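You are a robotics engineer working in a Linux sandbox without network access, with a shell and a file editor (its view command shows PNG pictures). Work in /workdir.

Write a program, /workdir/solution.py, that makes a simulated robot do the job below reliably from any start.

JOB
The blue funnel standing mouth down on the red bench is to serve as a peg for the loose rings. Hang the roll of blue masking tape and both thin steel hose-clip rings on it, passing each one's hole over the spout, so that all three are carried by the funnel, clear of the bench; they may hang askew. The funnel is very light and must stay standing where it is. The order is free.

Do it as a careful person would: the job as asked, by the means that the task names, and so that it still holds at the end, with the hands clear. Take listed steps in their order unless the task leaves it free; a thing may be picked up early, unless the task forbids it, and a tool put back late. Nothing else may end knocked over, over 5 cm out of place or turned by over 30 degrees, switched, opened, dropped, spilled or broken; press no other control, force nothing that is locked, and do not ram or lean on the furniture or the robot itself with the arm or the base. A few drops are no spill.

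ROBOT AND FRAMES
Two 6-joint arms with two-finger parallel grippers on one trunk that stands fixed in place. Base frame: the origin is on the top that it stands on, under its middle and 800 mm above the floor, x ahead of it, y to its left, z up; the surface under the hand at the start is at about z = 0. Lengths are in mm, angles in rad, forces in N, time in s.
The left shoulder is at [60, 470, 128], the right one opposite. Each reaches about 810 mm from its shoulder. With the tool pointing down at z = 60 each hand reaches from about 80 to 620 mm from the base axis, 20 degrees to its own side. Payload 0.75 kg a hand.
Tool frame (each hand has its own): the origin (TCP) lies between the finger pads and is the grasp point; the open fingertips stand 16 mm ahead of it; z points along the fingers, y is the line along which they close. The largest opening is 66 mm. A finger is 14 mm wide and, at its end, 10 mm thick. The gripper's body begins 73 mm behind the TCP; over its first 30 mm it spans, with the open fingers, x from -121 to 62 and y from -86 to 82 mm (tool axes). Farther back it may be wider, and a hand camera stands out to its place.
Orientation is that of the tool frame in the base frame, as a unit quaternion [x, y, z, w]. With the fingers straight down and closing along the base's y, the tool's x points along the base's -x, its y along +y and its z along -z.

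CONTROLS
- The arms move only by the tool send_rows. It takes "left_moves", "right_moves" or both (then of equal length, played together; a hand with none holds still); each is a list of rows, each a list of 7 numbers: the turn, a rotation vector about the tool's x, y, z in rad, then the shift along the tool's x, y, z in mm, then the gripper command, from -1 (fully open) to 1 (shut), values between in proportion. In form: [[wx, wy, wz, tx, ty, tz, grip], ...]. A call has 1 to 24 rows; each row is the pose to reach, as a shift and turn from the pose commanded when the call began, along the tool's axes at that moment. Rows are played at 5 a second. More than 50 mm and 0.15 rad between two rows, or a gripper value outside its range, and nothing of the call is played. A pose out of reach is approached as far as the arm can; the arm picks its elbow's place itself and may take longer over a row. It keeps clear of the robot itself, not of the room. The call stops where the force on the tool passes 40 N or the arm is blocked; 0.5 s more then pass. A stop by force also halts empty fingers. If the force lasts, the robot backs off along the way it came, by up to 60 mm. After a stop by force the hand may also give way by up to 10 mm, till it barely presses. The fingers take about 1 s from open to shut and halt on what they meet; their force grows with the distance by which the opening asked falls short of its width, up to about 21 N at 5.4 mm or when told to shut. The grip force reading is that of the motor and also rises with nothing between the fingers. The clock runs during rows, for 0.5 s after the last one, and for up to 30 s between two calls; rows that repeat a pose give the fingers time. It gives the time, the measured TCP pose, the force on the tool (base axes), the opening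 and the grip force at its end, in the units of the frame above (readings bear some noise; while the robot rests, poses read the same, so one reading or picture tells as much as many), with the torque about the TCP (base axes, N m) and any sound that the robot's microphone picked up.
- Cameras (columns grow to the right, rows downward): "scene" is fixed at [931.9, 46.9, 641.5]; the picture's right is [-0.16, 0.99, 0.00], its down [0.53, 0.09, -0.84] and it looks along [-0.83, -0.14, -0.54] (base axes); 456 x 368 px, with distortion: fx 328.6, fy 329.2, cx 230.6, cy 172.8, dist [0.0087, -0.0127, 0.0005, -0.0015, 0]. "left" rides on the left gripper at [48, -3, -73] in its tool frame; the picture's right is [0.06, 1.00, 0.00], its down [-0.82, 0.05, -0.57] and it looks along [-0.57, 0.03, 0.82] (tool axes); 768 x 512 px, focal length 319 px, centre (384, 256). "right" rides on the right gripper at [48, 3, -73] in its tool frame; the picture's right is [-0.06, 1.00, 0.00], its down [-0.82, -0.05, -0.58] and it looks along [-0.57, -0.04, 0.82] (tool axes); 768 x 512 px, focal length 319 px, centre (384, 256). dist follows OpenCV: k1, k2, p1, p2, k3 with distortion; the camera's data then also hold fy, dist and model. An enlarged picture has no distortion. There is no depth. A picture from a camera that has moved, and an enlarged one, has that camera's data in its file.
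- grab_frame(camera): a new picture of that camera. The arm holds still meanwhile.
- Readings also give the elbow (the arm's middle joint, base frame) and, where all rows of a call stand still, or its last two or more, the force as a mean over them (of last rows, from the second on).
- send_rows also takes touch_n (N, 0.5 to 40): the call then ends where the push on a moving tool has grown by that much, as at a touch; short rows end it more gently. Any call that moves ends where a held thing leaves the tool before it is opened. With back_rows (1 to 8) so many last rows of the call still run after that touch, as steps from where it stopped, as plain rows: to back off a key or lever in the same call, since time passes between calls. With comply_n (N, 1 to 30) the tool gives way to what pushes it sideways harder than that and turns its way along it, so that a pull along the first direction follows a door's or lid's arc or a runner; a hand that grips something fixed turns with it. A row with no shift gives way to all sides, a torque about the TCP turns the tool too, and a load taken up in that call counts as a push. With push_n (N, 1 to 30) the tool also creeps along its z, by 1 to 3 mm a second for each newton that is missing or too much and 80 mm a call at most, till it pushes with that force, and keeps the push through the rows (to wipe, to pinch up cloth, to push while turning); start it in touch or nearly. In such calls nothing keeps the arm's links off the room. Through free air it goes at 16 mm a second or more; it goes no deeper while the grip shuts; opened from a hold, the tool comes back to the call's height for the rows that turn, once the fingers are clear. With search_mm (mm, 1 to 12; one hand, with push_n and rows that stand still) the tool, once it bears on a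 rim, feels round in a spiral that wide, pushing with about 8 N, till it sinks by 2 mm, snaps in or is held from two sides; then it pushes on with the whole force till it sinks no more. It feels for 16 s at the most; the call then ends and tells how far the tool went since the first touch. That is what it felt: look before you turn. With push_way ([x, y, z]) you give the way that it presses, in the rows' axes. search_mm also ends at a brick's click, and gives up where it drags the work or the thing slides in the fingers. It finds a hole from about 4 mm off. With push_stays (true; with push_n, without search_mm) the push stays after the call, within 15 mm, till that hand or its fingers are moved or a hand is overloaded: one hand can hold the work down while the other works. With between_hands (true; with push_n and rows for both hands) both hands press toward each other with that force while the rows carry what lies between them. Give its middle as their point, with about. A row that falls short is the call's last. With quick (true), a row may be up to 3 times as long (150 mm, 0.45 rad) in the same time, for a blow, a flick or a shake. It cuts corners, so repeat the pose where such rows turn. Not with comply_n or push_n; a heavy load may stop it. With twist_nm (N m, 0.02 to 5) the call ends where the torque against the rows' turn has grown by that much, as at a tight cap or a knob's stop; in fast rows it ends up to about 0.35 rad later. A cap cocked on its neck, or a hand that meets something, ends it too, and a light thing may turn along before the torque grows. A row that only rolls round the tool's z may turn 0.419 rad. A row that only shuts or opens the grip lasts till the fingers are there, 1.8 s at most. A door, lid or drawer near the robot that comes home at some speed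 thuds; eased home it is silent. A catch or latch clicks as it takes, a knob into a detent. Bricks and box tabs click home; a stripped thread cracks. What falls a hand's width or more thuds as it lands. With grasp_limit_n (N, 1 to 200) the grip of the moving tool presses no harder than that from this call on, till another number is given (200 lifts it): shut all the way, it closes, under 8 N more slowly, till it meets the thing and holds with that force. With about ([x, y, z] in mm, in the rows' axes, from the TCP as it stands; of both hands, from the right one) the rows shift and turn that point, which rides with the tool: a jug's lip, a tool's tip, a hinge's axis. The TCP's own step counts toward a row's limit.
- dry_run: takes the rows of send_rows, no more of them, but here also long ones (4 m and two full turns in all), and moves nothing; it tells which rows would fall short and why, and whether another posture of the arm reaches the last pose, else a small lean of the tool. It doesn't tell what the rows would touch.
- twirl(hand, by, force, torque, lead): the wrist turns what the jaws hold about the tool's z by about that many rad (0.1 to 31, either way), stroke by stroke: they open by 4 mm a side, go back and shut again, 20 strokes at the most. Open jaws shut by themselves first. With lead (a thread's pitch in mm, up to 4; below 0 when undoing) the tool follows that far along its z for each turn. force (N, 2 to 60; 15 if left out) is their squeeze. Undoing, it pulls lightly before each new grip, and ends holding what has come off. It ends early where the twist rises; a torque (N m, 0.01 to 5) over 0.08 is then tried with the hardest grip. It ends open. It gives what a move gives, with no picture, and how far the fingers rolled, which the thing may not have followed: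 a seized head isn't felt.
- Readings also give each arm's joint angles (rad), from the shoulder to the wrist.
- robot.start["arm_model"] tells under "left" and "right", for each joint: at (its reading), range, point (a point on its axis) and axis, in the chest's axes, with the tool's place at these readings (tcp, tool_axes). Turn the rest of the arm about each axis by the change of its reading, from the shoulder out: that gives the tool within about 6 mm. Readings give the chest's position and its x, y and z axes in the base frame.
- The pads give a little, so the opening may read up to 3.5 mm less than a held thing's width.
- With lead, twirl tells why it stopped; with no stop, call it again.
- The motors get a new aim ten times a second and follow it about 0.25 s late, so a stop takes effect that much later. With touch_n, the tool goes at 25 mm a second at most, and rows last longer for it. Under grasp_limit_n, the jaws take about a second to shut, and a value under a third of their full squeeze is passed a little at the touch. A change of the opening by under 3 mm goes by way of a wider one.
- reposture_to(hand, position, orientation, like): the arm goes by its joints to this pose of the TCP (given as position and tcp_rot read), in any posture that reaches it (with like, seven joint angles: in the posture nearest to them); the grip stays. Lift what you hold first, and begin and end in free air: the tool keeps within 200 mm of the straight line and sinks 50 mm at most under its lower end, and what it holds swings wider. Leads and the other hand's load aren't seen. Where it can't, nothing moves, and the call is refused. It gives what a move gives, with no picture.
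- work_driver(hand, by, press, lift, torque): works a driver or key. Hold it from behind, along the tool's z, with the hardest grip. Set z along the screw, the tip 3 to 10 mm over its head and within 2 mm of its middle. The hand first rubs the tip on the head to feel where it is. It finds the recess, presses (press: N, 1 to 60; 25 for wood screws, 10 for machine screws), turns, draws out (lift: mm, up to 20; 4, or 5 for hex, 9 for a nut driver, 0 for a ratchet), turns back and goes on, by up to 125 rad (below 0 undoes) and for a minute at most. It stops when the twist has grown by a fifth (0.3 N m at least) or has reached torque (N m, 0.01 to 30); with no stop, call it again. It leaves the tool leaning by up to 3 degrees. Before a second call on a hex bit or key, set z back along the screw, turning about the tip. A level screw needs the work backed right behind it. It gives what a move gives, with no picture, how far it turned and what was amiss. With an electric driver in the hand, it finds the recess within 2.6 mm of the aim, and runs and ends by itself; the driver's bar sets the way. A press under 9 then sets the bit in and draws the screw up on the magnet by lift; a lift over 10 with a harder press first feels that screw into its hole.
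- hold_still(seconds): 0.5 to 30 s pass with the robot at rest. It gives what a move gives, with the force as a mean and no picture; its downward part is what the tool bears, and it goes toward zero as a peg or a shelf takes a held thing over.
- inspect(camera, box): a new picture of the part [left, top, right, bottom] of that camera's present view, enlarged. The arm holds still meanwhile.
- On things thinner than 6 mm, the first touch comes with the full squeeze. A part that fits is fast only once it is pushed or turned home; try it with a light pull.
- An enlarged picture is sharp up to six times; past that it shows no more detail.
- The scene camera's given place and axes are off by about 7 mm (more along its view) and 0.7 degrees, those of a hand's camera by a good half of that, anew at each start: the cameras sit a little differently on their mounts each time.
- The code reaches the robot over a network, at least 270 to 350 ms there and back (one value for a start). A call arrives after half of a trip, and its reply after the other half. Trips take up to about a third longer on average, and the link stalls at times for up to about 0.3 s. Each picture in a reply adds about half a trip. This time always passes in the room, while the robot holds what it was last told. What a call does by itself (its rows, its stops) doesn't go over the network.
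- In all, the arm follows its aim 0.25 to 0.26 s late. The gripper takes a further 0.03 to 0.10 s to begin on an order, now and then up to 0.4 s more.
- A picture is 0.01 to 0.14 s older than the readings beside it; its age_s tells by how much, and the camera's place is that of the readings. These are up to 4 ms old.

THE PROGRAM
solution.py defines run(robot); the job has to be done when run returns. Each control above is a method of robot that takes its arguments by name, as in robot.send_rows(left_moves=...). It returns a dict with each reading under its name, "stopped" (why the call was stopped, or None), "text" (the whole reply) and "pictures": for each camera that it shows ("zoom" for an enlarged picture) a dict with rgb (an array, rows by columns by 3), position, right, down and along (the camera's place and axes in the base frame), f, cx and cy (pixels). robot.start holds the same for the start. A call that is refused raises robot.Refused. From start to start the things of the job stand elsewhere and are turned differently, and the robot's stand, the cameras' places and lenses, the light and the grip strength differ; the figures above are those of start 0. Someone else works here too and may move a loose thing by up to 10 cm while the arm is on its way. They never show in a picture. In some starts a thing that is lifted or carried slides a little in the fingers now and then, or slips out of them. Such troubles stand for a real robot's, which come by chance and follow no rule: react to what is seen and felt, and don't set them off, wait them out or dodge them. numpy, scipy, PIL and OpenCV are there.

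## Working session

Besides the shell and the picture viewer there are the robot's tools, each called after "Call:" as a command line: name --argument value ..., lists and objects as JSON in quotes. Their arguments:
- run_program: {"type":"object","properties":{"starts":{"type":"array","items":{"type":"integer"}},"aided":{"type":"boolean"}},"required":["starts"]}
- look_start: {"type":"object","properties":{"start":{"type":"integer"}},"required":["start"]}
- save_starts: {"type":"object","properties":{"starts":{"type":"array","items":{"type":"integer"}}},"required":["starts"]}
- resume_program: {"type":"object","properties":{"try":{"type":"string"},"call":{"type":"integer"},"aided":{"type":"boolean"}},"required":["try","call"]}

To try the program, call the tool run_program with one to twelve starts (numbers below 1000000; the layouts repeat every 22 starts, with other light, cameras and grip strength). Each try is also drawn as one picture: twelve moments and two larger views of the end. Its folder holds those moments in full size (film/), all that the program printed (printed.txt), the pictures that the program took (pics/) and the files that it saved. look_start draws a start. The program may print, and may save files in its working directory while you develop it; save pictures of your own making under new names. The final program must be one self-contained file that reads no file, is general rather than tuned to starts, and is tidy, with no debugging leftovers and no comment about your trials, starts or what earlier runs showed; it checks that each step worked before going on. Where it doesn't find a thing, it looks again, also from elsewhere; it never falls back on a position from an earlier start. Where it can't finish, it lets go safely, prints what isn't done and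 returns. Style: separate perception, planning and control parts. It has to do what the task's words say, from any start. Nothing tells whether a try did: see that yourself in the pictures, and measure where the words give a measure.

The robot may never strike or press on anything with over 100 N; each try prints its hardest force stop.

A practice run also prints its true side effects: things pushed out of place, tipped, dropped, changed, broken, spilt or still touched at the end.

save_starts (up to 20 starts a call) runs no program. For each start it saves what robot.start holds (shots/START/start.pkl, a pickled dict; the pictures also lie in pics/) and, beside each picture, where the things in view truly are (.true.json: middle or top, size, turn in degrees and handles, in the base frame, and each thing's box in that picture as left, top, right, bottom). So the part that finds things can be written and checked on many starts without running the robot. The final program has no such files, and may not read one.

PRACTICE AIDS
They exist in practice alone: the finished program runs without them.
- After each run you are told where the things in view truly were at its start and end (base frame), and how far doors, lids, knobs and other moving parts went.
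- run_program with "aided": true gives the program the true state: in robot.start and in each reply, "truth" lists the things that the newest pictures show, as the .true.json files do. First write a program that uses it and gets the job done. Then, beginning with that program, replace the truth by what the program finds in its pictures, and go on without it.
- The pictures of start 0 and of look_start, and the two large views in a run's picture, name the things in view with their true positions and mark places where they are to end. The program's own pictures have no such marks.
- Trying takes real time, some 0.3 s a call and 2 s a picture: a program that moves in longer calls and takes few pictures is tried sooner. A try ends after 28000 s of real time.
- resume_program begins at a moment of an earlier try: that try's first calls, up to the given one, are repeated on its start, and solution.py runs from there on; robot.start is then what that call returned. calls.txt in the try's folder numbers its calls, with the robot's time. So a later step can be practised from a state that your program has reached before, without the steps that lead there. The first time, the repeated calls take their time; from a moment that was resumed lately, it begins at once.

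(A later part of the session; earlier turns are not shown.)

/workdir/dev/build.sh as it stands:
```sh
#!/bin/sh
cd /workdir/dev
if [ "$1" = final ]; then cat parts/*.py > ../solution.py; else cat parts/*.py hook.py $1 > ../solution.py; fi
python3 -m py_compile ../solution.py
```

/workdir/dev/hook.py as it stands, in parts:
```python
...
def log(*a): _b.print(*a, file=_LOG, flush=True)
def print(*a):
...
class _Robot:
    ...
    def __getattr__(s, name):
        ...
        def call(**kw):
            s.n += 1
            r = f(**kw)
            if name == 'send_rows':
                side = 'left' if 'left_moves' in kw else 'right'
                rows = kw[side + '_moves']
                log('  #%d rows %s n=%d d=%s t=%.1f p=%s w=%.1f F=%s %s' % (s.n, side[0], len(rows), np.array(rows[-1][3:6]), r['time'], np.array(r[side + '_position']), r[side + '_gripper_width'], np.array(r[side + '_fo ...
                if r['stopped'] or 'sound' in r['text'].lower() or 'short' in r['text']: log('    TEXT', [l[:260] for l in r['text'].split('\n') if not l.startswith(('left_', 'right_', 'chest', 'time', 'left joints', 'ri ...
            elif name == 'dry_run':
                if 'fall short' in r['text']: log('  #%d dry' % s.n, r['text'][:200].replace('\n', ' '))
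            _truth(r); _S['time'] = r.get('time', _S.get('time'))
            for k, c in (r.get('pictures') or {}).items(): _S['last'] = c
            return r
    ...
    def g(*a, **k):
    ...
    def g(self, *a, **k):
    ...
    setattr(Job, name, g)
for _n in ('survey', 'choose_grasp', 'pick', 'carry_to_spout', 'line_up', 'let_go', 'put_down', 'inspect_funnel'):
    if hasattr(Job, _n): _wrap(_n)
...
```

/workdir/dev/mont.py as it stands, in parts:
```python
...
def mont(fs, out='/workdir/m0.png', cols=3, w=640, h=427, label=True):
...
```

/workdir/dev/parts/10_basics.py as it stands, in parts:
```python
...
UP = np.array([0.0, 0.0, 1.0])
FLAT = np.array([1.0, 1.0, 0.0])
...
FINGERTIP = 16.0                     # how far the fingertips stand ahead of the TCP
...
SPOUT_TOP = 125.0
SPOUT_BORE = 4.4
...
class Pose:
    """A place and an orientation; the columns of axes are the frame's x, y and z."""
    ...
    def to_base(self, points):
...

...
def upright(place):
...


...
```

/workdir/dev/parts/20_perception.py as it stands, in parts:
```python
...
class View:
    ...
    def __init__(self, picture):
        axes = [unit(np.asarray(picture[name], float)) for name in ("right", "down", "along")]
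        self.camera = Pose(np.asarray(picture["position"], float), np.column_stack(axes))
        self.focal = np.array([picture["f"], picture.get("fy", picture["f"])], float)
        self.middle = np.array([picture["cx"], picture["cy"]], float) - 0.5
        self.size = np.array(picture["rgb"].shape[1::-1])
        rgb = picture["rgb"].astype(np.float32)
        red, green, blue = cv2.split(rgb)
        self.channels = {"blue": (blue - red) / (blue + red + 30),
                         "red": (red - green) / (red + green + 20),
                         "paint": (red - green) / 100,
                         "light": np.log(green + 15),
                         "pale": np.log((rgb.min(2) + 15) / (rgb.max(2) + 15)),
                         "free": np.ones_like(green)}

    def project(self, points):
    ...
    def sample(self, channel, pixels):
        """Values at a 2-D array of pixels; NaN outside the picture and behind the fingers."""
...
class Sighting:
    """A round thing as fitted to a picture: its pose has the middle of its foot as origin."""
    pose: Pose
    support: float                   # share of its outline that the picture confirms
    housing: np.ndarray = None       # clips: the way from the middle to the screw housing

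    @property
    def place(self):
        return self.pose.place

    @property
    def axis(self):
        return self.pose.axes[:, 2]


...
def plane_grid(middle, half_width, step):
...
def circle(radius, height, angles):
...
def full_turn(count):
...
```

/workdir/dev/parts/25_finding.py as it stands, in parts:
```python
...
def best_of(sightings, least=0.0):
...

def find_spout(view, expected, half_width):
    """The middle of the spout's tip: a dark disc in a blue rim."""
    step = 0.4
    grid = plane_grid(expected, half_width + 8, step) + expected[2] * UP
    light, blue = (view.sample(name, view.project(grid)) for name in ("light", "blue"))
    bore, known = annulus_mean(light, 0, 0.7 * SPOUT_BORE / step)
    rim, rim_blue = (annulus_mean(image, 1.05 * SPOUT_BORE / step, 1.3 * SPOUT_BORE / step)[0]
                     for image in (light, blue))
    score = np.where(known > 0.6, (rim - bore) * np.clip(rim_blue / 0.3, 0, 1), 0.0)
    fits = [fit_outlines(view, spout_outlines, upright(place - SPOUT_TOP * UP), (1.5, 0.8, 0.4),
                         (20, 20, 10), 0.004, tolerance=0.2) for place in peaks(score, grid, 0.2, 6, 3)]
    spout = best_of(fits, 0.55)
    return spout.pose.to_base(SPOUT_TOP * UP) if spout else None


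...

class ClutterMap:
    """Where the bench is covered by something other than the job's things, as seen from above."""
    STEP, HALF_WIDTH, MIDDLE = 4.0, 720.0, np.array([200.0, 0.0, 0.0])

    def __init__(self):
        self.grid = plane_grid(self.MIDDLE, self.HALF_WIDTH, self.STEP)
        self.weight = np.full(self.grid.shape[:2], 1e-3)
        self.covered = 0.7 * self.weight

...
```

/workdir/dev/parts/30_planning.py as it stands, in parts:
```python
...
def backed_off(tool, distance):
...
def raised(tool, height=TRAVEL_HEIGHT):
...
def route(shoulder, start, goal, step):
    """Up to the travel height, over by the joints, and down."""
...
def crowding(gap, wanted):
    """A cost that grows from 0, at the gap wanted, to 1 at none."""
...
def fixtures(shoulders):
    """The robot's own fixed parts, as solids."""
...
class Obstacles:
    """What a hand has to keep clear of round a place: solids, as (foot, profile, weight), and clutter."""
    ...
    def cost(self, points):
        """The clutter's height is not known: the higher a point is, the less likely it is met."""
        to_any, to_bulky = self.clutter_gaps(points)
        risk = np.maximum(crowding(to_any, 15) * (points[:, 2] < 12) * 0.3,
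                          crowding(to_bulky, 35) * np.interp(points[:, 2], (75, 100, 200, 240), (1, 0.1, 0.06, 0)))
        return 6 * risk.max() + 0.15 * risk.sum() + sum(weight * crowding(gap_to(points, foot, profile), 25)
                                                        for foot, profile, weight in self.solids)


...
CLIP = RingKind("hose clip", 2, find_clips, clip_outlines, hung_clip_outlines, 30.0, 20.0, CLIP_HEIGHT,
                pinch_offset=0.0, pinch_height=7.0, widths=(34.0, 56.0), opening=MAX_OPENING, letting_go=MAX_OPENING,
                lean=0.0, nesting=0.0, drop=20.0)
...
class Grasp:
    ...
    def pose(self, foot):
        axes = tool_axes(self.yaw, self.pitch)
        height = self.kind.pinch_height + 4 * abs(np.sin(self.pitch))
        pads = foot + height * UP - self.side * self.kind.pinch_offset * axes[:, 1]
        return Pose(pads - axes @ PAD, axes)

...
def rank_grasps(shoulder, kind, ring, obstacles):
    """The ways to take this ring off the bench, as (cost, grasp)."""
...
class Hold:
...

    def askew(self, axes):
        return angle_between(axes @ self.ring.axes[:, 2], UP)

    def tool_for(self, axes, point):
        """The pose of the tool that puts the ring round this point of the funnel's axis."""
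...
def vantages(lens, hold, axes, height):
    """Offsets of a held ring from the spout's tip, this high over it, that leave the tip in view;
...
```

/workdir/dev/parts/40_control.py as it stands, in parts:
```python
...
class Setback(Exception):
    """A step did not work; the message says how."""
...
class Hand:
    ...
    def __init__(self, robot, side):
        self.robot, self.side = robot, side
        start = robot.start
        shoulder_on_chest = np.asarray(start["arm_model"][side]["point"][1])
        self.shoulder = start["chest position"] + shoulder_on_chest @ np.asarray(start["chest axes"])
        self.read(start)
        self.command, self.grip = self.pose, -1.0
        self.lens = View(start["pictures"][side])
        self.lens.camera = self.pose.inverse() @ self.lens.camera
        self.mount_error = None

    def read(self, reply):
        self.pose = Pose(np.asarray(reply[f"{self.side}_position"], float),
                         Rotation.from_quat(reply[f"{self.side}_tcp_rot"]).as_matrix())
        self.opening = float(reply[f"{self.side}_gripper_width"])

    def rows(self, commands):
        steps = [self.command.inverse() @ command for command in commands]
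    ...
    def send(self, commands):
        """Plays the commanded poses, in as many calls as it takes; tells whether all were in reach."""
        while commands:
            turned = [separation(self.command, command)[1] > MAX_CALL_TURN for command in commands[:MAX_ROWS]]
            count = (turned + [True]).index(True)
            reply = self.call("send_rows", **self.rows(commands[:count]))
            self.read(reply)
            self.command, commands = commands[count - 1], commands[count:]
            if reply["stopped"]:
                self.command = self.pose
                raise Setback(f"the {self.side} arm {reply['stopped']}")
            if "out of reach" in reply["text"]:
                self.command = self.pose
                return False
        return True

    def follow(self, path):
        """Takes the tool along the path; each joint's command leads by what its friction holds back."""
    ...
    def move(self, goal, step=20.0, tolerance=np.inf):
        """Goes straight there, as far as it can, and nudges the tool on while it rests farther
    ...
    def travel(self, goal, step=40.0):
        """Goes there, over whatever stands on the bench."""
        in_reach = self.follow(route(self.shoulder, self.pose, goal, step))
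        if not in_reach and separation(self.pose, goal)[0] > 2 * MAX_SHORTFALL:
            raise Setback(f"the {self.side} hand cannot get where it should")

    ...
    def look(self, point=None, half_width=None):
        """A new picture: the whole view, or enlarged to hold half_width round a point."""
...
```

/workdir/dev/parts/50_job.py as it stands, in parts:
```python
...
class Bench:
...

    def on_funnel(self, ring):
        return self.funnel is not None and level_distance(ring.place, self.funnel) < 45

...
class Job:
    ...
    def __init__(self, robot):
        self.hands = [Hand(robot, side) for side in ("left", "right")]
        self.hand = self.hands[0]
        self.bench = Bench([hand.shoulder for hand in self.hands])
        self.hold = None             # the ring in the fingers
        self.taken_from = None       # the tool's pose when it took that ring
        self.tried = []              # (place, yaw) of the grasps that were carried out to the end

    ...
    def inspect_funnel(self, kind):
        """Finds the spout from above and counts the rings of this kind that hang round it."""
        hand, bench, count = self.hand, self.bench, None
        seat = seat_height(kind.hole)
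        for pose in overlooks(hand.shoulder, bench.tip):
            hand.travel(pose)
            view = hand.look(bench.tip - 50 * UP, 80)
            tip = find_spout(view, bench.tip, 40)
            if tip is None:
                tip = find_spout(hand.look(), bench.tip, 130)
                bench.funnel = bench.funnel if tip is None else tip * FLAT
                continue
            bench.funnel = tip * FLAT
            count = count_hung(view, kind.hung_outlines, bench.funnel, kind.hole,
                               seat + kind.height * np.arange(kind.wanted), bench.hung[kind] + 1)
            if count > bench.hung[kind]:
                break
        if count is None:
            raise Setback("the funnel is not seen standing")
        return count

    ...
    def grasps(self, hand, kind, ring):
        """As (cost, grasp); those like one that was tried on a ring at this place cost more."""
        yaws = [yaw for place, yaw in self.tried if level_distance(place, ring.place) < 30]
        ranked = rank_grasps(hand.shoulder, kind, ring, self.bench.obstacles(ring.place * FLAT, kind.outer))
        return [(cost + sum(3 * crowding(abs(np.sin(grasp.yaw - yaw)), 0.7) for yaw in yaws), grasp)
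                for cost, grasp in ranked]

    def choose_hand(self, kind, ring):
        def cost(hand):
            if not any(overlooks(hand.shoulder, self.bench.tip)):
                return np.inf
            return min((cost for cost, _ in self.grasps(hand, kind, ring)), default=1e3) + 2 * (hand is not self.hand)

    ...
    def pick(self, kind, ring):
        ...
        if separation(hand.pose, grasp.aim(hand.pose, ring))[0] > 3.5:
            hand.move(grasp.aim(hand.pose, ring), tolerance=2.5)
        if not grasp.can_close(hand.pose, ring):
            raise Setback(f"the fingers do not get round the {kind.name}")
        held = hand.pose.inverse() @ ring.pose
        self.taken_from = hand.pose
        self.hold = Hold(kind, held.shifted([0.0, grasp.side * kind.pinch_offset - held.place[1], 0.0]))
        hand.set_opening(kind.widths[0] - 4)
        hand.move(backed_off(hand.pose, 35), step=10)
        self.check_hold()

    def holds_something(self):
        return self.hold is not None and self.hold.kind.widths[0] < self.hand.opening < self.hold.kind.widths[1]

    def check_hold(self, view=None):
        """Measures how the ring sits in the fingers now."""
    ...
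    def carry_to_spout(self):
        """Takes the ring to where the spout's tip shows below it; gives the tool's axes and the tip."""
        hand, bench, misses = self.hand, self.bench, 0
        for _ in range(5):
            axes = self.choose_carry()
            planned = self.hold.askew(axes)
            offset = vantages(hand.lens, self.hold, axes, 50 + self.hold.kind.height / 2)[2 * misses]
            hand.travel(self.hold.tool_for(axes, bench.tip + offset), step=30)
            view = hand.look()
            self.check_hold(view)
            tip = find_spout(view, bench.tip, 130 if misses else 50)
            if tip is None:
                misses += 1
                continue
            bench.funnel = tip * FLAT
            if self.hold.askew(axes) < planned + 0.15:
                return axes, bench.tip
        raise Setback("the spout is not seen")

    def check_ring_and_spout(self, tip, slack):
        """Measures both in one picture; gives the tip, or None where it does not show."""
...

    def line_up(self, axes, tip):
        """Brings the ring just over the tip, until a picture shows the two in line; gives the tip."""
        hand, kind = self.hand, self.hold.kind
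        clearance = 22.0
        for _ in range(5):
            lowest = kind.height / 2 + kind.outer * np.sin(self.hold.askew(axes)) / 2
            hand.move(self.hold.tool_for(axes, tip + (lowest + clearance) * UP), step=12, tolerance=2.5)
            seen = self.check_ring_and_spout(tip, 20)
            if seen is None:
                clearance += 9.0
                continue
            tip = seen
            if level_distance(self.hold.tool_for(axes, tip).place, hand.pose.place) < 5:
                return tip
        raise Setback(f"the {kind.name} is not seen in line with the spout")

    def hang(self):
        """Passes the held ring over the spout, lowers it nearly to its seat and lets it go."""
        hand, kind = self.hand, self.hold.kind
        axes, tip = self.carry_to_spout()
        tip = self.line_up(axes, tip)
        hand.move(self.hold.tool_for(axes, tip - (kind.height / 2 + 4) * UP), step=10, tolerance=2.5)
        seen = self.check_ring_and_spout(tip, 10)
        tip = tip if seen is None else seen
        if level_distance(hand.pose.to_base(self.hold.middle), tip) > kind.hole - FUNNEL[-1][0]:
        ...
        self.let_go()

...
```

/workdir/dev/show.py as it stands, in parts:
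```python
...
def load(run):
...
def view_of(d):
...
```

View /workdir/m0.png

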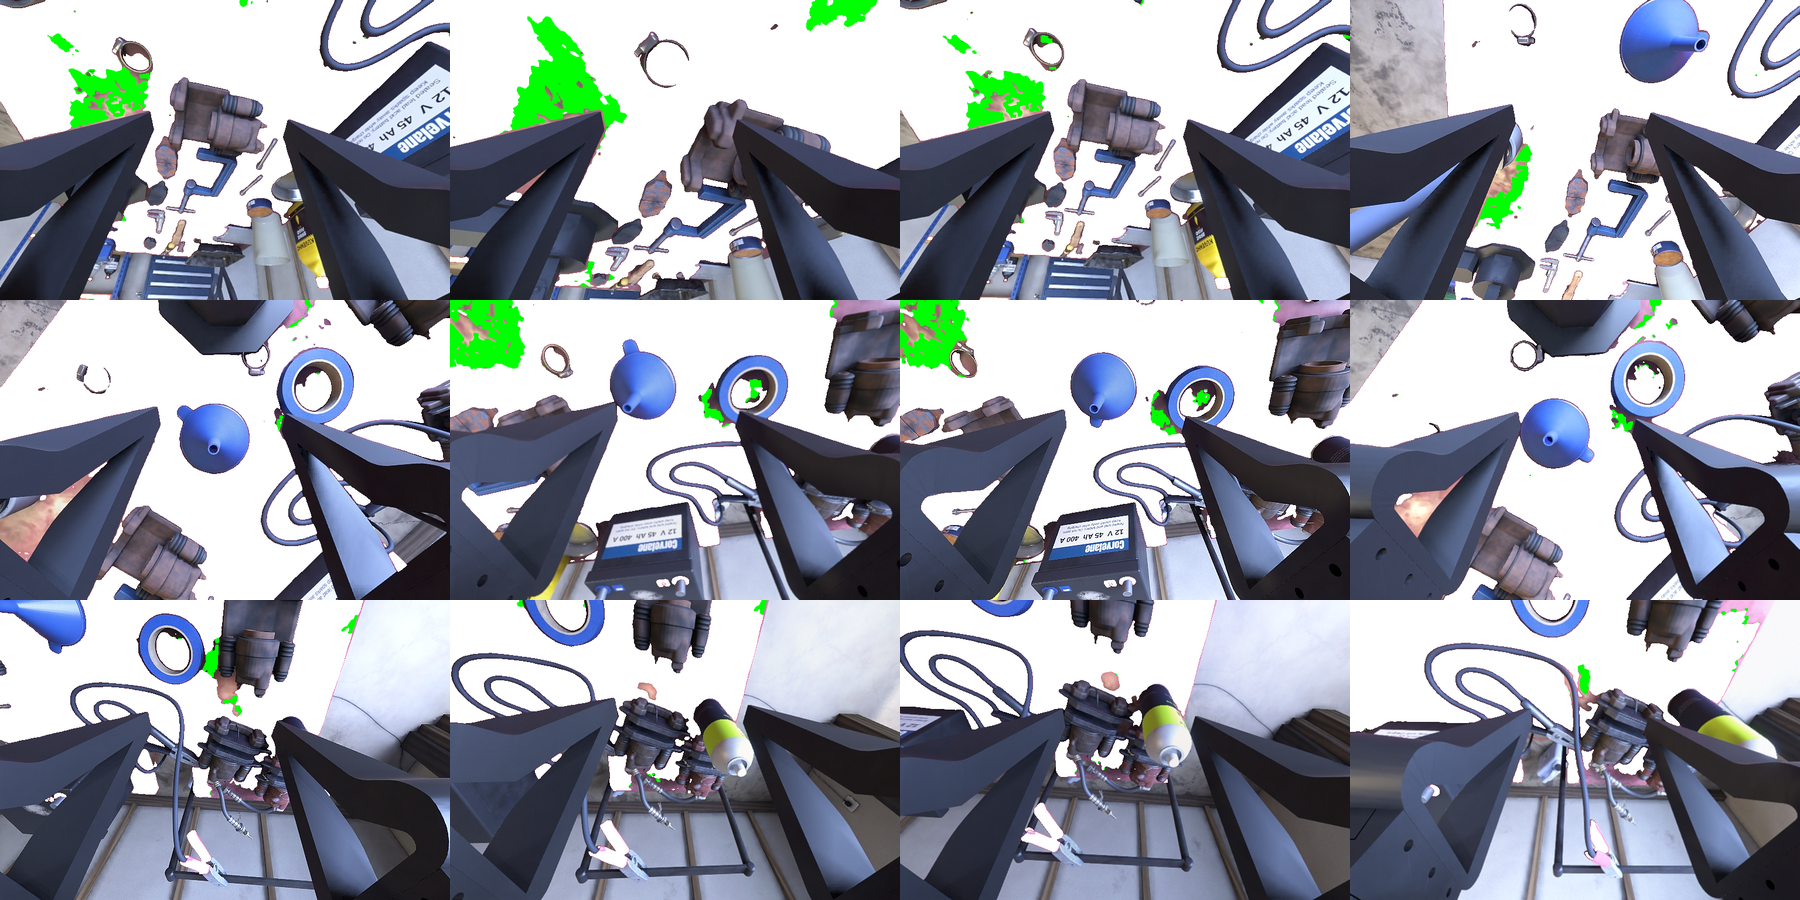

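```bash
cd /workdir/dev && python3 - <<'E'
p='parts/20_perception.py'; s=open(p).read()
s=s.replace('''        rgb = picture["rgb"].astype(np.float32)
        red, green, blue = cv2.split(rgb)''','''        self.colours = rgb = picture["rgb"].astype(np.float32)
        red, green, blue = cv2.split(rgb)''')
open(p,'w').write(s)

p='parts/25_finding.py'; s=open(p).read()
a=s.index('class ClutterMap')
s=s[:a]+'''def bare_mask(view):
    """The pixels that show the red bench, the worn patches that fade out of it, or a blue thing."""
    colours = cv2.GaussianBlur(view.colours, (0, 0), 1.5)
    red, green, blue = cv2.split(colours)
    painted = (red - green) / (red + green + 20) > 0.19
    slope = np.hypot(*(cv2.Sobel(np.log(colours + 15), -1, *order) for order in ((1, 0), (0, 1)))).max(2) / 8
    faded = (slope < 0.035) & ((red - blue) / (red + blue + 30) > 0.04)
    smooth = cv2.morphologyEx((painted | faded).astype(np.uint8), cv2.MORPH_OPEN, np.ones((5, 5), np.uint8))
    regions = cv2.connectedComponents(smooth, connectivity=4)[1]
    share = np.bincount(regions.ravel(), painted.ravel()) / np.maximum(np.bincount(regions.ravel()), 1)
    return painted | (smooth > 0) & (share[regions] > 0.3) | (view.channels["blue"] > 0.3)


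class ClutterMap:
    """Where, at a few heights, something other than the job's things may stand on the bench."""
    STEP, HALF_WIDTH, MIDDLE = 4.0, 720.0, np.array([200.0, 0.0, 0.0])
    LEVELS = np.array([0.0, 25.0, 50.0])

    def __init__(self):
        self.grid = plane_grid(self.MIDDLE, self.HALF_WIDTH, self.STEP)
        self.weight = np.full((len(self.LEVELS), *self.grid.shape[:2]), 1e-3)
        self.covered = 0.7 * self.weight

    def add(self, view):
        """Near and steep views count the most."""
        view.channels["bare"] = bare_mask(view).astype(np.float32)
        bare = np.array([view.sample("bare", view.project(self.grid + level * UP)) for level in self.LEVELS])
        rays = view.camera.place - self.grid
        weight = np.where(np.isfinite(bare), (300 * rays[..., 2] / (rays ** 2).sum(-1)) ** 4, 0.0)
        self.covered += weight * np.nan_to_num(1 - bare)
        self.weight += weight

    def gaps(self, own_place, own_radius):
        """A function that gives the level distance of points from the clutter. What lies within
        own_radius of own_place is left out, and thin things count only on the bench itself."""
        covered = (self.covered > 0.55 * self.weight) & (
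            np.linalg.norm((self.grid - own_place) * FLAT, axis=-1) > own_radius)
        masks = [cv2.morphologyEx(mask.astype(np.uint8), cv2.MORPH_OPEN, np.ones((5, 5) if level else (2, 2), np.uint8))
                 for mask, level in zip(covered, self.LEVELS)]
        maps = np.array([cv2.distanceTransform(1 - mask, cv2.DIST_L2, 5) for mask in masks]) * self.STEP

        def look_up(points):
            cells = np.round((points - self.grid[0, 0])[:, :2] / self.STEP).astype(int)
            columns, rows = np.clip(cells, 0, len(self.grid) - 1).T
            return maps[np.abs(points[:, 2:] - self.LEVELS).argmin(1), rows, columns]

        return look_up
'''
s=s.replace('''    spout = best_of(fits, 0.55)
    return''','''    spout = best_of((fit for fit in fits if rim_share(view, fit.pose) > 0.75), 0.5)
    return''')
s=s.replace('''def find_spout(''','''def rim_share(view, funnel):
    """How much of the ring round the spout's bore is blue and lighter than the bore."""
    pixels = view.project(funnel.to_base([circle(share * SPOUT_BORE, SPOUT_TOP, full_turn(24))[0] for share in (0.6, 1.18)]))
    (bore, rim), blue = view.sample("light", pixels), view.sample("blue", pixels)[1]
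    return np.mean((blue > 0.22) & (rim > np.nan_to_num(bore, nan=9.0).min() + 0.35))


def find_spout(''')
open(p,'w').write(s)

p='parts/30_planning.py'; s=open(p).read()
a=s.index('        to_any, to_bulky'); b=s.index('        return 6 * risk')
s=s[:a]+'''        heights = points[:, 2]
        risk = (crowding(self.clutter_gaps(points), np.interp(heights, (10, 25), (15, 35)))
                * np.interp(heights, (10, 25, 70, 95, 200, 240), (0.4, 1, 1, 0.06, 0.04, 0)))
'''+s[b:]
s=s.replace('pinch_offset=0.0, pinch_height=7.0','pinch_offset=0.0, pinch_height=10.0')
s=s.replace("height = self.kind.pinch_height + 4 * abs(np.sin(self.pitch))","height = self.kind.pinch_height + 3 * abs(np.sin(self.pitch))")
s=s.replace('''    def askew(self, axes):''','''    @property
    def bite(self):
        """How far the fingertips reach past the ring's top."""
        return FINGERTIP - self.ring.to_base(self.kind.height * UP)[2]

    def askew(self, axes):''')
open(p,'w').write(s)

p='parts/40_control.py'; s=open(p).read()
s=s.replace('''        self.command, self.grip = self.pose, -1.0
''','''        self.command, self.grip = self.pose, -1.0
        self.command_known = True    # no longer once the robot has changed it
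''')
s=s.replace('''        self.opening = float(reply[f"{self.side}_gripper_width"])
''','''        self.opening = float(reply[f"{self.side}_gripper_width"])
        self.joint_readings = [float(angle) for angle in reply[f"{self.side}_joint angles"]]
''')
s=s.replace('''            if reply["stopped"]:
                self.command = self.pose
                raise Setback(f"the {self.side} arm {reply['stopped']}")
            if "out of reach" in reply["text"]:
                self.command = self.pose
                return False
        return True
''','''            if reply["stopped"] or "out of reach" in reply["text"]:
                self.command, self.command_known = self.pose, False
                if reply["stopped"]:
                    raise Setback(reply["stopped"].split(";")[0])
                return False
        return True

    def restate_command(self):
        """Commands the present pose outright, so that the command is known again. In free air only."""
        self.command_known, pose = True, self.pose
        try:
            self.read(self.robot.reposture_to(hand=self.side, position=pose.place.tolist(), like=self.joint_readings,
                                              orientation=Rotation.from_matrix(pose.axes).as_quat().tolist()))
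            self.command = pose
        except self.robot.Refused:
            self.command_known = False
''')
s=s.replace('''        in_reach = self.follow(route(''','''        if not self.command_known:
            self.move(raised(self.pose), step=step)
            self.restate_command()
        in_reach = self.follow(route(''')
open(p,'w').write(s)

p='parts/50_job.py'; s=open(p).read()
s=s.replace("self.tried = []              # (place, yaw) of the grasps that were carried out to the end","self.failed = []             # (place, yaw) of the grasps that did not get their ring")
s=s.replace("those like one that was tried on a ring at this place cost more","those like one that failed at this place cost more").replace("self.tried","self.failed")
s=s.replace("+ 2 * (hand is not self.hand)","+ 1.2 * (hand is not self.hand)")
s=s.replace('''        hand.move(backed_off(hand.pose, 35), step=10)
        self.check_hold()
''','''        hand.move(backed_off(hand.pose, 35), step=10)
        self.check_hold()
        self.failed.pop()
        if self.hold.bite < 3 and self.failed_holds < 2:
            self.failed_holds += 1
            raise Setback(f"the {kind.name} is held only by its edge")
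''')
s=s.replace('''        self.failed = [] ''','''        self.failed_holds = 0
        self.failed = [] ''')
a=s.index('    def line_up'); b=s.index('        seen = self.check_ring_and_spout(tip, 10)')
s=s[:a]+'''    def close_in(self, axes, tip):
        """Brings the ring close over the tip, to where that shows, and measures both; gives the tip."""
        hand, kind = self.hand, self.hold.kind
        for choice in range(4):
            height = kind.height / 2 + kind.outer * np.sin(self.hold.askew(axes)) + 14
            offset = vantages(hand.lens, self.hold, axes, height)[choice]
            hand.move(self.hold.tool_for(axes, tip + offset), step=12, tolerance=4)
            seen = self.check_ring_and_spout(tip, 20)
            if seen is not None:
                hand.move(self.hold.tool_for(axes, seen + (height - 6) * UP), step=8, tolerance=2.5)
                return seen
        raise Setback("the spout is not where it was")

    def hang(self):
        """Passes the held ring over the spout, lowers it nearly to its seat and lets it go."""
        hand, kind = self.hand, self.hold.kind
        axes, tip = self.carry_to_spout()
        tip = self.close_in(axes, tip)
        hand.move(self.hold.tool_for(axes, tip - (kind.height / 2 + 4) * UP), step=10, tolerance=2.5)
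'''+s[b:]
open(p,'w').write(s)
p='hook.py'; s=open(p).read()
s=s.replace("'line_up'","'close_in'")
s=s.replace("            elif name == 'dry_run':","            elif name == 'reposture_to': log('  #%d reposture' % s.n, np.array(kw['position']), np.array(r[kw['hand'] + '_position']), r['stopped'])\n            elif name == 'dry_run':")
open(p,'w').write(s)
E
cat > t8.py <<'E'
from show import *
D=load(sys.argv[1]); n=int(sys.argv[2]); P=np.array(eval(sys.argv[3]),float); kind=globals()[sys.argv[4]] if len(sys.argv)>4 else CLIP
sh=np.array([60,470.,128]); cm=ClutterMap(); ims=[]
for i,d in enumerate(D[:n+1]):
    if d['cam']['f']<330 and d['w']>60: cm.add(view_of(d))
for k in range(3):
    im=np.dstack([(255*(1-cm.covered[k]/cm.weight[k])).astype(np.uint8)]*3).copy()
    c=np.round((P-cm.grid[0,0])[:2]/4).astype(int); im=cv2.resize(im[c[1]-40:c[1]+40,c[0]-40:c[0]+40],None,fx=4,fy=4,interpolation=0)
    cv2.circle(im,(162,162),int(kind.outer),(255,0,0),2); ims.append(im[::-1].copy())
ob=Obstacles(fixtures([sh,sh*[1,-1,1]]),cm,P*FLAT,kind.outer)
for s_ in (sh,sh*[1,-1,1]):
    r=sorted(rank_grasps(s_,kind,Sighting(upright(P),1),ob),key=itemgetter(0))
    print(' '.join('(%.2f %.1f):%.1f'%(g.yaw,g.pitch,c) for c,g in r[:14]))
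mont(ims,cols=len(ims),w=320,h=320)
E
python3 t8.py 016_start0 44 '(116,-88,0)'; cat > t10.py <<'E'
from show import *
for run in sys.argv[1:]:
  D=load(run)
  for i,d in enumerate(D):
    fs=[f for f in d['fits'] if f[0]=='spout_outlines' and f[3]>0.42]
    if fs:
        v=view_of(d); print(i,' '.join('%.2f/%.2f%s'%(f[3],rim_share(v,Pose(f[1],f[2])),(f[1]+125*UP).round().astype(int)) for f in fs),end=' | ')
  print()
E
python3 t10.py 016_start0 016_start10
```

```text
(-1.32 0.2):7.7 (-1.17 0.2):8.0 (-1.02 0.2):8.3 (-1.47 0.2):8.7 (-2.37 0.2):8.7 (-2.22 0.2):8.8 (-2.07 0.2):9.0 (0.63 -0.2):9.1 (-0.87 0.2):9.2 (-2.52 0.4):9.6 (-2.67 0.4):9.6 (-2.07 0.4):9.7 (-2.37 0.4):9.7 (-2.22 0.4):9.7
(3.08 0.0):0.8 (3.23 0.0):0.8 (-0.07 0.0):0.9 (0.08 0.0):1.1 (-0.07 0.2):1.1 (-0.22 0.0):1.3 (0.08 0.2):1.5 (3.38 0.0):1.6 (-0.22 0.2):1.8 (0.23 0.0):2.2 (-0.37 0.0):2.4 (-0.37 0.2):2.7 (2.93 0.2):3.0 (3.08 0.2):3.0
14 0.86/1.00[216 100 128] | 15 1.00/1.00[216  99 124] | 16 0.44/0.04[215  98 122] | 17 1.00/1.00[210  97 123] | 25 0.75/1.00[210  99 125] | 26 0.50/0.58[209 102 129] 0.48/0.25[226 121 108] 0.44/0.38[183 106 106] | 27 0.48/0.29[227 121 107] | 28 0.46/0.33[183 103 109] 0.52/0.29[181 106  94] | 29 0.58/0.29[224 122 115] 0.62/0.38[182 102 110] 0.44/0.50[181 110 120] | 30 0.46/0.42[209 130 103] | 38 1.00/1.00[211  98 116] 0.62/0.46[184 110 113] | 39 0.88/1.00[210 100 119] | 40 1.00/1.00[210 102 121] 0.43/0.29[218  85  97] | 41 1.00/1.00[210  97 122] 0.56/0.33[180 102  95] | 71 0.88/0.62[228 113  97] | 72 0.73/1.00[218 100 121] | 74 0.48/0.92[218  95 128] | 75 0.59/1.00[218 100 118] | 77 0.57/0.67[220 102 114] | 
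17 0.72/0.75[234 241 118] | 18 0.75/1.00[230 244 124] | 20 0.96/1.00[229 246 124] | 28 0.86/0.92[241 242 101] 0.52/0.29[187 239 108] | 29 0.88/0.92[229 245 124] 0.46/0.54[221 265 141] | 30 0.94/1.00[229 245 122] 0.44/0.50[220 267 127] 0.44/0.54[221 228 100] | 31 0.58/1.00[230 245 123] | 32 1.00/1.00[229 246 124] | 64 0.74/1.00[231 243 121] | 65 0.53/0.62[231 243 118] | 67 0.64/0.96[230 245 122] | 68 0.72/1.00[228 245 124] | 69 0.96/1.00[229 246 124] 0.46/0.58[228 280 115] 0.48/0.79[219 268 125] | 
```

View /workdir/m0.png

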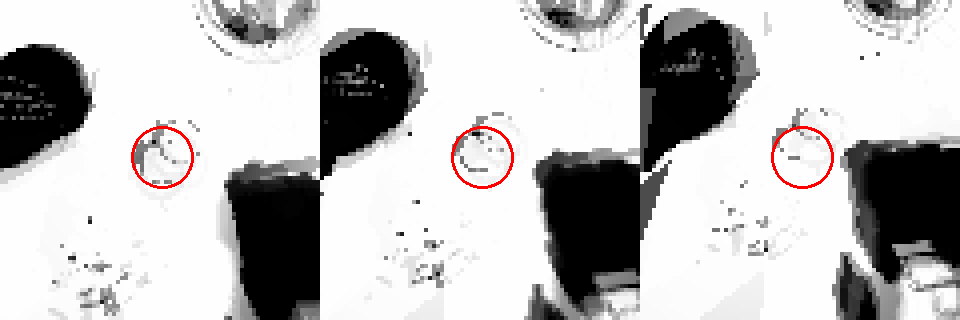

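```bash
cd /workdir/dev && python3 - <<'E'
p='parts/25_finding.py'; s=open(p).read()
s=s.replace("spout = best_of((fit for fit in fits if rim_share(view, fit.pose) > 0.75), 0.5)","spout = best_of((Sighting(fit.pose, fit.support * rim_share(view, fit.pose)) for fit in fits), 0.45)")
open(p,'w').write(s)
p='parts/50_job.py'; s=open(p).read()
s=s.replace('''    def on_funnel(self''','''    def note_spout(self, view, slack):
        """Places the funnel by its spout's tip, if that shows within slack of where it was."""
        tip, eye = find_spout(view, self.tip, slack), view.camera.place
        if tip is not None:
            self.funnel = (eye + (tip - eye) * (eye[2] - SPOUT_TOP) / (eye[2] - tip[2])) * FLAT
        return tip is not None

    def on_funnel(self''')
s=s.replace('''            tip = find_spout(view, bench.tip, 40)
            if tip is None:
                tip = find_spout(hand.look(), bench.tip, 130)
                bench.funnel = bench.funnel if tip is None else tip * FLAT
                continue
            bench.funnel = tip * FLAT
''','''            if not bench.note_spout(view, 40):
                bench.note_spout(hand.look(), 130)
                continue
''')
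s=s.replace('''            tip = find_spout(view, bench.tip, 130 if misses else 50)
            if tip is None:
                misses += 1
                continue
            bench.funnel = tip * FLAT
            if self.hold.askew(axes) < planned + 0.15:
                return axes, bench.tip
''','''            if not bench.note_spout(view, 130 if misses else 50):
                misses += 1
            elif self.hold.askew(axes) < planned + 0.15:
                return axes
''').replace("shows below it; gives the tool's axes and the tip.","shows below it; gives the tool's axes.")
s=s.replace('''        axes, tip = self.carry_to_spout()
        tip = self.close_in(axes, tip)''','''        axes = self.carry_to_spout()
        tip = self.close_in(axes, self.bench.tip)''')
open(p,'w').write(s)
E
./build.sh; cat > summ.py <<'E'
import sys,glob,re,numpy as np
for d in sorted(sum([glob.glob(f'/workdir/runs/{r}*') for r in sys.argv[1:]],[])):
    try: L=open(d+'/log.txt').read().split('\n')
    except OSError: continue
    def last(n,first=False):
        x=[l for l in L if l.strip().startswith('truth '+n)]
        return re.sub(r'\s+',' ',x[0 if first else -1].split(n)[1]).replace('.','').replace('[ ','[') if x else ''
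    errs=np.array([[float(v) for v in l.split('[')[1].split(']')[0].split()] for l in L if l.startswith('     err')]+[[0,0,0]])
    F=max([np.linalg.norm([float(v) for v in l.split('F=[')[1].split(']')[0].split()]) for l in L if 'F=[' in l]+[0])
    print(d.split('/')[-1],'F',last('funnel',True),'->',last('funnel'),'T',last('masking tape'),'C',last('hose clip'))
    print('    err50/90 %.1f %.1f Fmax %.0f'%(*np.percentile(np.linalg.norm(errs,axis=1),(50,90)),F),'picks',sum(l.startswith('> pick') for l in L),'right' if any(' rows r ' in l for l in L) else '',[l for l in L if l.startswith('END')][-1:], 'CRASH' if any('Traceback' in l for l in L) else '')
E
```

```text
(no output)
```

Call:
run_program --starts '[21,5,1,13]' --aided true

```text
start 21: the program ran to its end; ended at 728 s after 993 calls; force stops 0; side effects: none; picture: runs/017_start21/film.png
truly, at the start (base frame, mm): masking tape middle [271.0, 427.0, 13.0], turned -164.0 degrees; funnel middle [206.0, 249.0, 63.0], turned 33.0 degrees; hose clip middle [24.0, 163.0, 6.0], turned 140.0 degrees; hose clip middle [60.0, 370.0, 6.0], turned -73.0 degrees; pink shop rag middle [404.0, -405.0, 14.0]; wire brush middle [305.0, -515.0, 20.0], turned -86.0 degrees; parts scale tare button middle [489.0, -555.0, 19.0], slid to -0.0 (shut 0.0, open 2.0); grease brush middle [410.0, -610.0, 5.0], turned -82.0 degrees; parts scale middle [575.0, -500.0, 9.0], turned -90.0 degrees; vernier gauge middle [207.0, -501.0, 3.0], turned -87.0 degrees; vernier slider middle [213.0, -455.0, 4.0], slid to 30.0 (shut 0.0, open 150.0); measuring jug middle [605.0, -325.0, 73.0], turned -20.0 degrees; C-clamp screw middle [278.0, -277.0, 13.0], turned to 0.0 degrees (shut 0.0, open 16920.0);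 tin of brake grease middle [515.0, -230.0, 15.0], turned -80.0 degrees; black worn brake pad middle [195.0, -280.0, 5.0], turned -97.0 degrees; C-clamp foot middle [274.0, -171.0, 13.0], slid to 0.0 (shut 0.0, open 118.0)
truly, at the end (base frame, mm): masking tape middle [191.0, 246.0, 46.0], turned 99.0 degrees; funnel middle [203.0, 252.0, 63.0], turned 34.0 degrees; hose clip middle [185.0, 257.0, 104.0], turned -143.0 degrees; hose clip middle [60.0, 370.0, 6.0], turned -73.0 degrees; pink shop rag middle [404.0, -405.0, 14.0]; wire brush middle [305.0, -515.0, 20.0], turned -86.0 degrees; parts scale tare button middle [489.0, -555.0, 19.0], slid to -0.0 (shut 0.0, open 2.0); grease brush middle [410.0, -610.0, 5.0], turned -82.0 degrees; parts scale middle [575.0, -500.0, 9.0], turned -90.0 degrees; vernier gauge middle [207.0, -501.0, 3.0], turned -87.0 degrees; vernier slider middle [213.0, -455.0, 4.0], slid to 30.0 (shut 0.0, open 150.0); measuring jug middle [605.0, -325.0, 73.0], turned -20.0 degrees; C-clamp screw middle [278.0, -277.0, 13.0], turned to 0.0 degrees (shut 0.0, open 16920.0); tin of brake grease middle [515.0, -230.0, 15.0], turned -80.0 degrees; old dirty brake caliper right sleeve middle [285.0, 579.0, 35.0], slid to 0.0 (shut 0.0, open 58.0); black charger clamp middle [497.0, 446.0, 12.0], turned 56.0 degrees
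truly, parts that move: parts scale tare button slides from 0 (shut) to 2 (open) mm: -0 at the start, -0 to -0 on the way, -0 at the end; vernier slider slides from 0 (shut) to 150 (open) mm: 30 at the start, 30 to 30 on the way, 30 at the end; C-clamp screw turns from 0 (shut) to 16920 (open) degrees: 0 at the start, 0 to 0 on the way, 0 at the end; C-clamp foot slides from 0 (shut) to 118 (open) mm: 0 at the start, 0 to 0 on the way, 0 at the end; old dirty brake caliper right sleeve slides from 0 (shut) to 58 (open) mm: 0 at the start, 0 to 0 on the way, 0 at the end; old dirty brake caliper bleed screw turns from 0 (shut) to 90 (open) degrees: 0 at the start, 0 to 0 on the way, 0 at the end; old dirty brake caliper piston slides from 0 (shut) to 16 (open) mm: 8.4 at the start, 8.4 to 8.4 on the way, 8.4 at the end; old rusty brake caliper bleed screw turns from 0 (shut) to 90 (open) degrees: 0 at the start, 0 to 0 on the way, 0 at the end
Trying again: the hose clip is not in the fingers.
Trying again: there is no way to take the hose clip.
Trying again: the hose clip is not seen on the funnel.
Trying again: there is no way to take the hose clip.
Trying again: there is no way to take the hose clip.
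Trying again: there is no way to take the hose clip.
Trying again: there is no way to take the hose clip.
Trying again: there is no way to take the hose clip.
Trying again: there is no way to take the hose clip.
Trying again: there is no way to take the hose clip.
Trying again: there is no way to take the hose clip.
Trying again: there is no way to take the hose clip.
Trying again: there is no way to take the hose clip.
Trying again: there is no way to take the hose clip.
Done: roll of tape, 1 of 1 seen hanging on the funnel.
Not done: hose clip, 0 of 2 seen hanging on the funnel.

start 5: the program ran to its end; ended at 366 s after 154 calls; force stops 0; side effects: none; picture: runs/017_start5/film.png
truly, at the start (base frame, mm): masking tape middle [270.0, 250.0, 13.0], turned -90.0 degrees; funnel middle [223.0, 82.0, 63.0], turned -30.0 degrees; hose clip middle [119.0, -126.0, 6.0], turned -137.0 degrees; hose clip middle [86.0, 186.0, 6.0], turned -95.0 degrees; spray button middle [441.0, 523.0, 214.0], slid to -0.0 (shut 0.0, open 3.0); C-clamp screw middle [278.0, -477.0, 13.0], turned to 0.0 degrees (shut 0.0, open 16920.0); tin of brake grease middle [515.0, -430.0, 15.0], turned -80.0 degrees; old dirty brake caliper bleed screw middle [333.0, 402.0, 39.0], turned to 0.0 degrees (shut 0.0, open 90.0); pink shop rag middle [404.0, -605.0, 14.0]; caliper guide pin middle [435.0, -329.0, 7.0], turned -99.0 degrees; brake cleaner can middle [441.0, 523.0, 103.0], turned -160.0 degrees; C-clamp foot middle [274.0, -371.0, 13.0], slid to 0.0 (shut 0.0, open 118.0); measuring jug middle [605.0, -525.0, 73.0], turned -20.0 degrees; blue C-clamp middle [307.0, -318.0, 13.0], turned -88.0 degrees; clean new outer brake pad middle [442.0, 407.0,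 41.0], turned -110.0 degrees; old dirty brake caliper left sleeve middle [292.0, 476.0, 35.0], slid to 0.0 (shut 0.0, open 58.0)
truly, at the end (base frame, mm): masking tape middle [219.0, 89.0, 46.0], turned -93.0 degrees; funnel middle [224.0, 82.0, 63.0], turned -30.0 degrees; hose clip middle [224.0, 91.0, 73.0], turned 116.0 degrees; hose clip middle [208.0, 93.0, 65.0], turned -137.0 degrees; brake cleaner can middle [441.0, 523.0, 103.0], turned -160.0 degrees; old dirty brake caliper middle [264.0, 429.0, 36.0], turned -94.0 degrees; clean new outer brake pad middle [442.0, 407.0, 41.0], turned -110.0 degrees; C-clamp foot middle [274.0, -371.0, 13.0], slid to 0.0 (shut 0.0, open 118.0); blue C-clamp middle [307.0, -318.0, 13.0], turned -88.0 degrees; clean new inner brake pad middle [486.0, 391.0, 41.0], turned -110.0 degrees; C-clamp screw middle [278.0, -477.0, 13.0], turned to 0.0 degrees (shut 0.0, open 16920.0); caliper guide pin middle [435.0, -329.0, 7.0], turned -99.0 degrees; red charger clamp middle [643.0, 352.0, 235.0], turned 25.0 degrees; grey-brown brake caliper middle [504.0, 384.0, 36.0], turned -110.0 degrees; red clamp lever middle [640.0, 351.0, 208.0], turned to 5.7 degrees (shut 0.0, open 24.0); lid middle [650.0, -385.0, 216.0], turned -82.0 degrees
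truly, parts that move: spray button slides from 0 (shut) to 3 (open) mm: -0 at the start, -0 to -0 on the way, -0 at the end; C-clamp screw turns from 0 (shut) to 16920 (open) degrees: 0 at the start, 0 to 0 on the way, 0 at the end; old dirty brake caliper bleed screw turns from 0 (shut) to 90 (open) degrees: 0 at the start, 0 to 0 on the way, 0 at the end; C-clamp foot slides from 0 (shut) to 118 (open) mm: 0 at the start, 0 to 0 on the way, 0 at the end; old dirty brake caliper left sleeve slides from 0 (shut) to 58 (open) mm: 0 at the start, 0 to 0 on the way, 0 at the end; old dirty brake caliper piston slides from 0 (shut) to 16 (open) mm: 8.4 at the start, 8.4 to 8.4 on the way, 8.4 at the end; old dirty brake caliper right sleeve slides from 0 (shut) to 58 (open) mm: 0 at the start, 0 to 0 on the way, 0 at the end; vernier slider slides from 0 (shut) to 150 (open) mm: 30 at the start, 30 to 30 on the way, 30 at the end
Trying again: the hose clip is not where it was.
Trying again: the hose clip is not where it was.
Done: roll of tape, 1 of 1 seen hanging on the funnel.
Done: hose clip, 2 of 2 seen hanging on the funnel.

start 1: the program ran to its end; ended at 352 s after 231 calls; force stops 0; side effects: none; picture: runs/017_start1/film.png
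truly, at the start (base frame, mm): masking tape middle [270.0, 450.0, 13.0], turned -90.0 degrees; funnel middle [196.0, 281.0, 63.0], turned -179.0 degrees; hose clip middle [2.0, 228.0, 6.0], turned -76.0 degrees; hose clip middle [169.0, 420.0, 6.0], turned 39.0 degrees; pink shop rag middle [404.0, -405.0, 14.0]; wire brush middle [305.0, -515.0, 20.0], turned -86.0 degrees; parts scale tare button middle [489.0, -555.0, 19.0], slid to -0.0 (shut 0.0, open 2.0); grease brush middle [410.0, -610.0, 5.0], turned -82.0 degrees; parts scale middle [575.0, -500.0, 9.0], turned -90.0 degrees; vernier gauge middle [207.0, -501.0, 3.0], turned -87.0 degrees; vernier slider middle [213.0, -455.0, 4.0], slid to 30.0 (shut 0.0, open 150.0); measuring jug middle [605.0, -325.0, 73.0], turned -20.0 degrees; C-clamp screw middle [278.0, -277.0, 13.0], turned to 0.0 degrees (shut 0.0, open 16920.0); tin of brake grease middle [515.0, -230.0, 15.0], turned -80.0 degrees; black worn brake pad middle [195.0, -280.0, 5.0], turned -97.0 degrees; old rusty brake caliper left sleeve middle [293.0, 118.0, 35.0], slid to 0.0 (shut 0.0, open 58.0)
truly, at the end (base frame, mm): masking tape middle [202.0, 281.0, 46.0], turned 179.0 degrees; funnel middle [196.0, 281.0, 63.0], turned -179.0 degrees; hose clip middle [199.0, 285.0, 75.0], turned -97.0 degrees; hose clip middle [208.0, 272.0, 65.0], turned 18.0 degrees; pink shop rag middle [404.0, -405.0, 14.0]; wire brush middle [305.0, -515.0, 20.0], turned -86.0 degrees; parts scale tare button middle [489.0, -555.0, 19.0], slid to -0.0 (shut 0.0, open 2.0); grease brush middle [410.0, -610.0, 5.0], turned -82.0 degrees; parts scale middle [575.0, -500.0, 9.0], turned -90.0 degrees; vernier gauge middle [207.0, -501.0, 3.0], turned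 -87.0 degrees; vernier slider middle [213.0, -455.0, 4.0], slid to 30.0 (shut 0.0, open 150.0); measuring jug middle [605.0, -325.0, 73.0], turned -20.0 degrees; C-clamp screw middle [278.0, -277.0, 13.0], turned to 0.0 degrees (shut 0.0, open 16920.0); old dirty brake caliper right sleeve middle [285.0, 579.0, 35.0], slid to 0.0 (shut 0.0, open 58.0); tin of brake grease middle [515.0, -230.0, 15.0], turned -80.0 degrees; black charger clamp middle [497.0, 446.0, 12.0], turned 56.0 degrees
truly, parts that move: parts scale tare button slides from 0 (shut) to 2 (open) mm: -0 at the start, -0 to -0 on the way, -0 at the end; vernier slider slides from 0 (shut) to 150 (open) mm: 30 at the start, 30 to 30 on the way, 30 at the end; C-clamp screw turns from 0 (shut) to 16920 (open) degrees: 0 at the start, 0 to 0 on the way, 0 at the end; old rusty brake caliper left sleeve slides from 0 (shut) to 58 (open) mm: 0 at the start, 0 to 0 on the way, 0 at the end; old dirty brake caliper right sleeve slides from 0 (shut) to 58 (open) mm: 0 at the start, 0 to 0 on the way, 0 at the end; old dirty brake caliper bleed screw turns from 0 (shut) to 90 (open) degrees: 0 at the start, 0 to 0 on the way, 0 at the end; old dirty brake caliper piston slides from 0 (shut) to 16 (open) mm: 8.4 at the start, 8.4 to 8.4 on the way, 8.4 at the end; old rusty brake caliper bleed screw turns from 0 (shut) to 90 (open) degrees: 0 at the start, 0 to 0 on the way, 0 at the end
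Trying again: the hose clip is not where it was.
Done: roll of tape, 1 of 1 seen hanging on the funnel.
Done: hose clip, 2 of 2 seen hanging on the funnel.

start 13: the program ran to its end; ended at 367 s after 167 calls; force stops 0; side effects: none; picture: runs/017_start13/film.png
truly, at the start (base frame, mm): masking tape middle [263.0, 255.0, 13.0], turned 88.0 degrees; funnel middle [205.0, 85.0, 63.0], turned -90.0 degrees; hose clip middle [81.0, 63.0, 6.0], turned 28.0 degrees; hose clip middle [30.0, 281.0, 6.0], turned 152.0 degrees; spray button middle [441.0, 523.0, 214.0], slid to -0.0 (shut 0.0, open 3.0); C-clamp screw middle [278.0, -477.0, 13.0], turned to 0.0 degrees (shut 0.0, open 16920.0); tin of brake grease middle [515.0, -430.0, 15.0], turned -80.0 degrees; pink shop rag middle [404.0, -605.0, 14.0]; caliper guide pin middle [435.0, -329.0, 7.0], turned -99.0 degrees; C-clamp foot middle [274.0, -371.0, 13.0], slid to 0.0 (shut 0.0, open 118.0); measuring jug middle [605.0, -525.0, 73.0], turned -20.0 degrees; blue C-clamp middle [307.0, -318.0, 13.0], turned -88.0 degrees; lid middle [650.0, -385.0, 216.0], turned -82.0 degrees; black worn brake pad middle [195.0, -480.0, 5.0], turned -97.0 degrees; brake cleaner can middle [441.0, 523.0, 103.0], turned -160.0 degrees; brake fluid bottle middle [650.0, -385.0, 112.0], turned -82.0 degrees
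truly, at the end (base frame, mm): masking tape middle [208.0, 97.0, 45.0], turned 92.0 degrees; funnel middle [205.0, 86.0, 63.0], turned -89.0 degrees; hose clip middle [206.0, 107.0, 74.0], turned 23.0 degrees; hose clip middle [198.0, 103.0, 65.0], turned -134.0 degrees; spray button middle [441.0, 523.0, 214.0], slid to -0.0 (shut 0.0, open 3.0); C-clamp screw middle [278.0, -477.0, 13.0], turned to 0.0 degrees (shut 0.0, open 16920.0); tin of brake grease middle [515.0, -430.0, 15.0], turned -80.0 degrees; pink shop rag middle [404.0, -605.0, 14.0]; caliper guide pin middle [435.0, -329.0, 7.0], turned -99.0 degrees; C-clamp foot middle [274.0, -371.0, 13.0], slid to 0.0 (shut 0.0, open 118.0); measuring jug middle [605.0, -525.0, 73.0], turned -20.0 degrees; blue C-clamp middle [307.0, -318.0, 13.0], turned -88.0 degrees; old dirty brake caliper bleed screw middle [333.0, 402.0, 39.0], turned to 0.0 degrees (shut 0.0, open 90.0); brake cleaner can middle [441.0, 523.0, 103.0], turned -160.0 degrees; lid middle [650.0, -385.0, 216.0], turned -82.0 degrees; old dirty brake caliper left sleeve middle [292.0, 476.0, 35.0], slid to 0.0 (shut 0.0, open 58.0)
truly, parts that move: spray button slides from 0 (shut) to 3 (open) mm: -0 at the start, -0 to -0 on the way, -0 at the end; C-clamp screw turns from 0 (shut) to 16920 (open) degrees: 0 at the start, 0 to 0 on the way, 0 at the end; C-clamp foot slides from 0 (shut) to 118 (open) mm: 0 at the start, 0 to 0 on the way, 0 at the end; old dirty brake caliper piston slides from 0 (shut) to 16 (open) mm: 8.4 at the start, 8.4 to 8.4 on the way, 8.4 at the end; old dirty brake caliper right sleeve slides from 0 (shut) to 58 (open) mm: 0 at the start, 0 to 0 on the way, 0 at the end; old dirty brake caliper bleed screw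 turns from 0 (shut) to 90 (open) degrees: 0 at the start, 0 to 0 on the way, 0 at the end; old dirty brake caliper left sleeve slides from 0 (shut) to 58 (open) mm: 0 at the start, 0 to 0 on the way, 0 at the end; vernier slider slides from 0 (shut) to 150 (open) mm: 30 at the start, 30 to 30 on the way, 30 at the end
Trying again: the hose clip is not where it was.
Trying again: the hose clip cannot be brought over the spout as it is held.
Done: roll of tape, 1 of 1 seen hanging on the funnel.
Done: hose clip, 2 of 2 seen hanging on the funnel.
```

```bash
cd /workdir/dev; python3 summ.py 017
```

```text
017_start1 F  [196 281 63] t0 ->  [196 281 63] t0 T  [202 281 46] t6 C  [199 285 75] t33 [208 272 65] t19
    err50/90 2.1 3.6 Fmax 19 picks 4  ['END t 351.9 mount [-1.5  1.4 -0.8]'] 
017_start13 F  [205 85 63] t0 ->  [205 85 63] t0 T  [208 97 45] t5 C  [206 107 74] t169 [198 103 65] t20
    err50/90 2.4 4.6 Fmax 20 picks 5  ['END t 366.6 mount [-8.4 -2.5 -0.4]'] 
017_start21 F  [206 249 63] t0 ->  [203 252 63] t0 T  [191 246 45] t5 C  [185 257 104] t87 [60 370 6] t0
    err50/90 1.1 2.8 Fmax 27 picks 15  ['END t 728.0 mount [-0.  -1.7 -0.7]'] 
017_start5 F  [223 82 63] t0 ->  [223 82 63] t0 T  [219 89 46] t7 C  [224 91 73] t29 [208 93 65] t16
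    err50/90 2.2 4.9 Fmax 31 picks 5 right ['END t 365.4 mount [-1.2 -0.5  0.2]'] 
```

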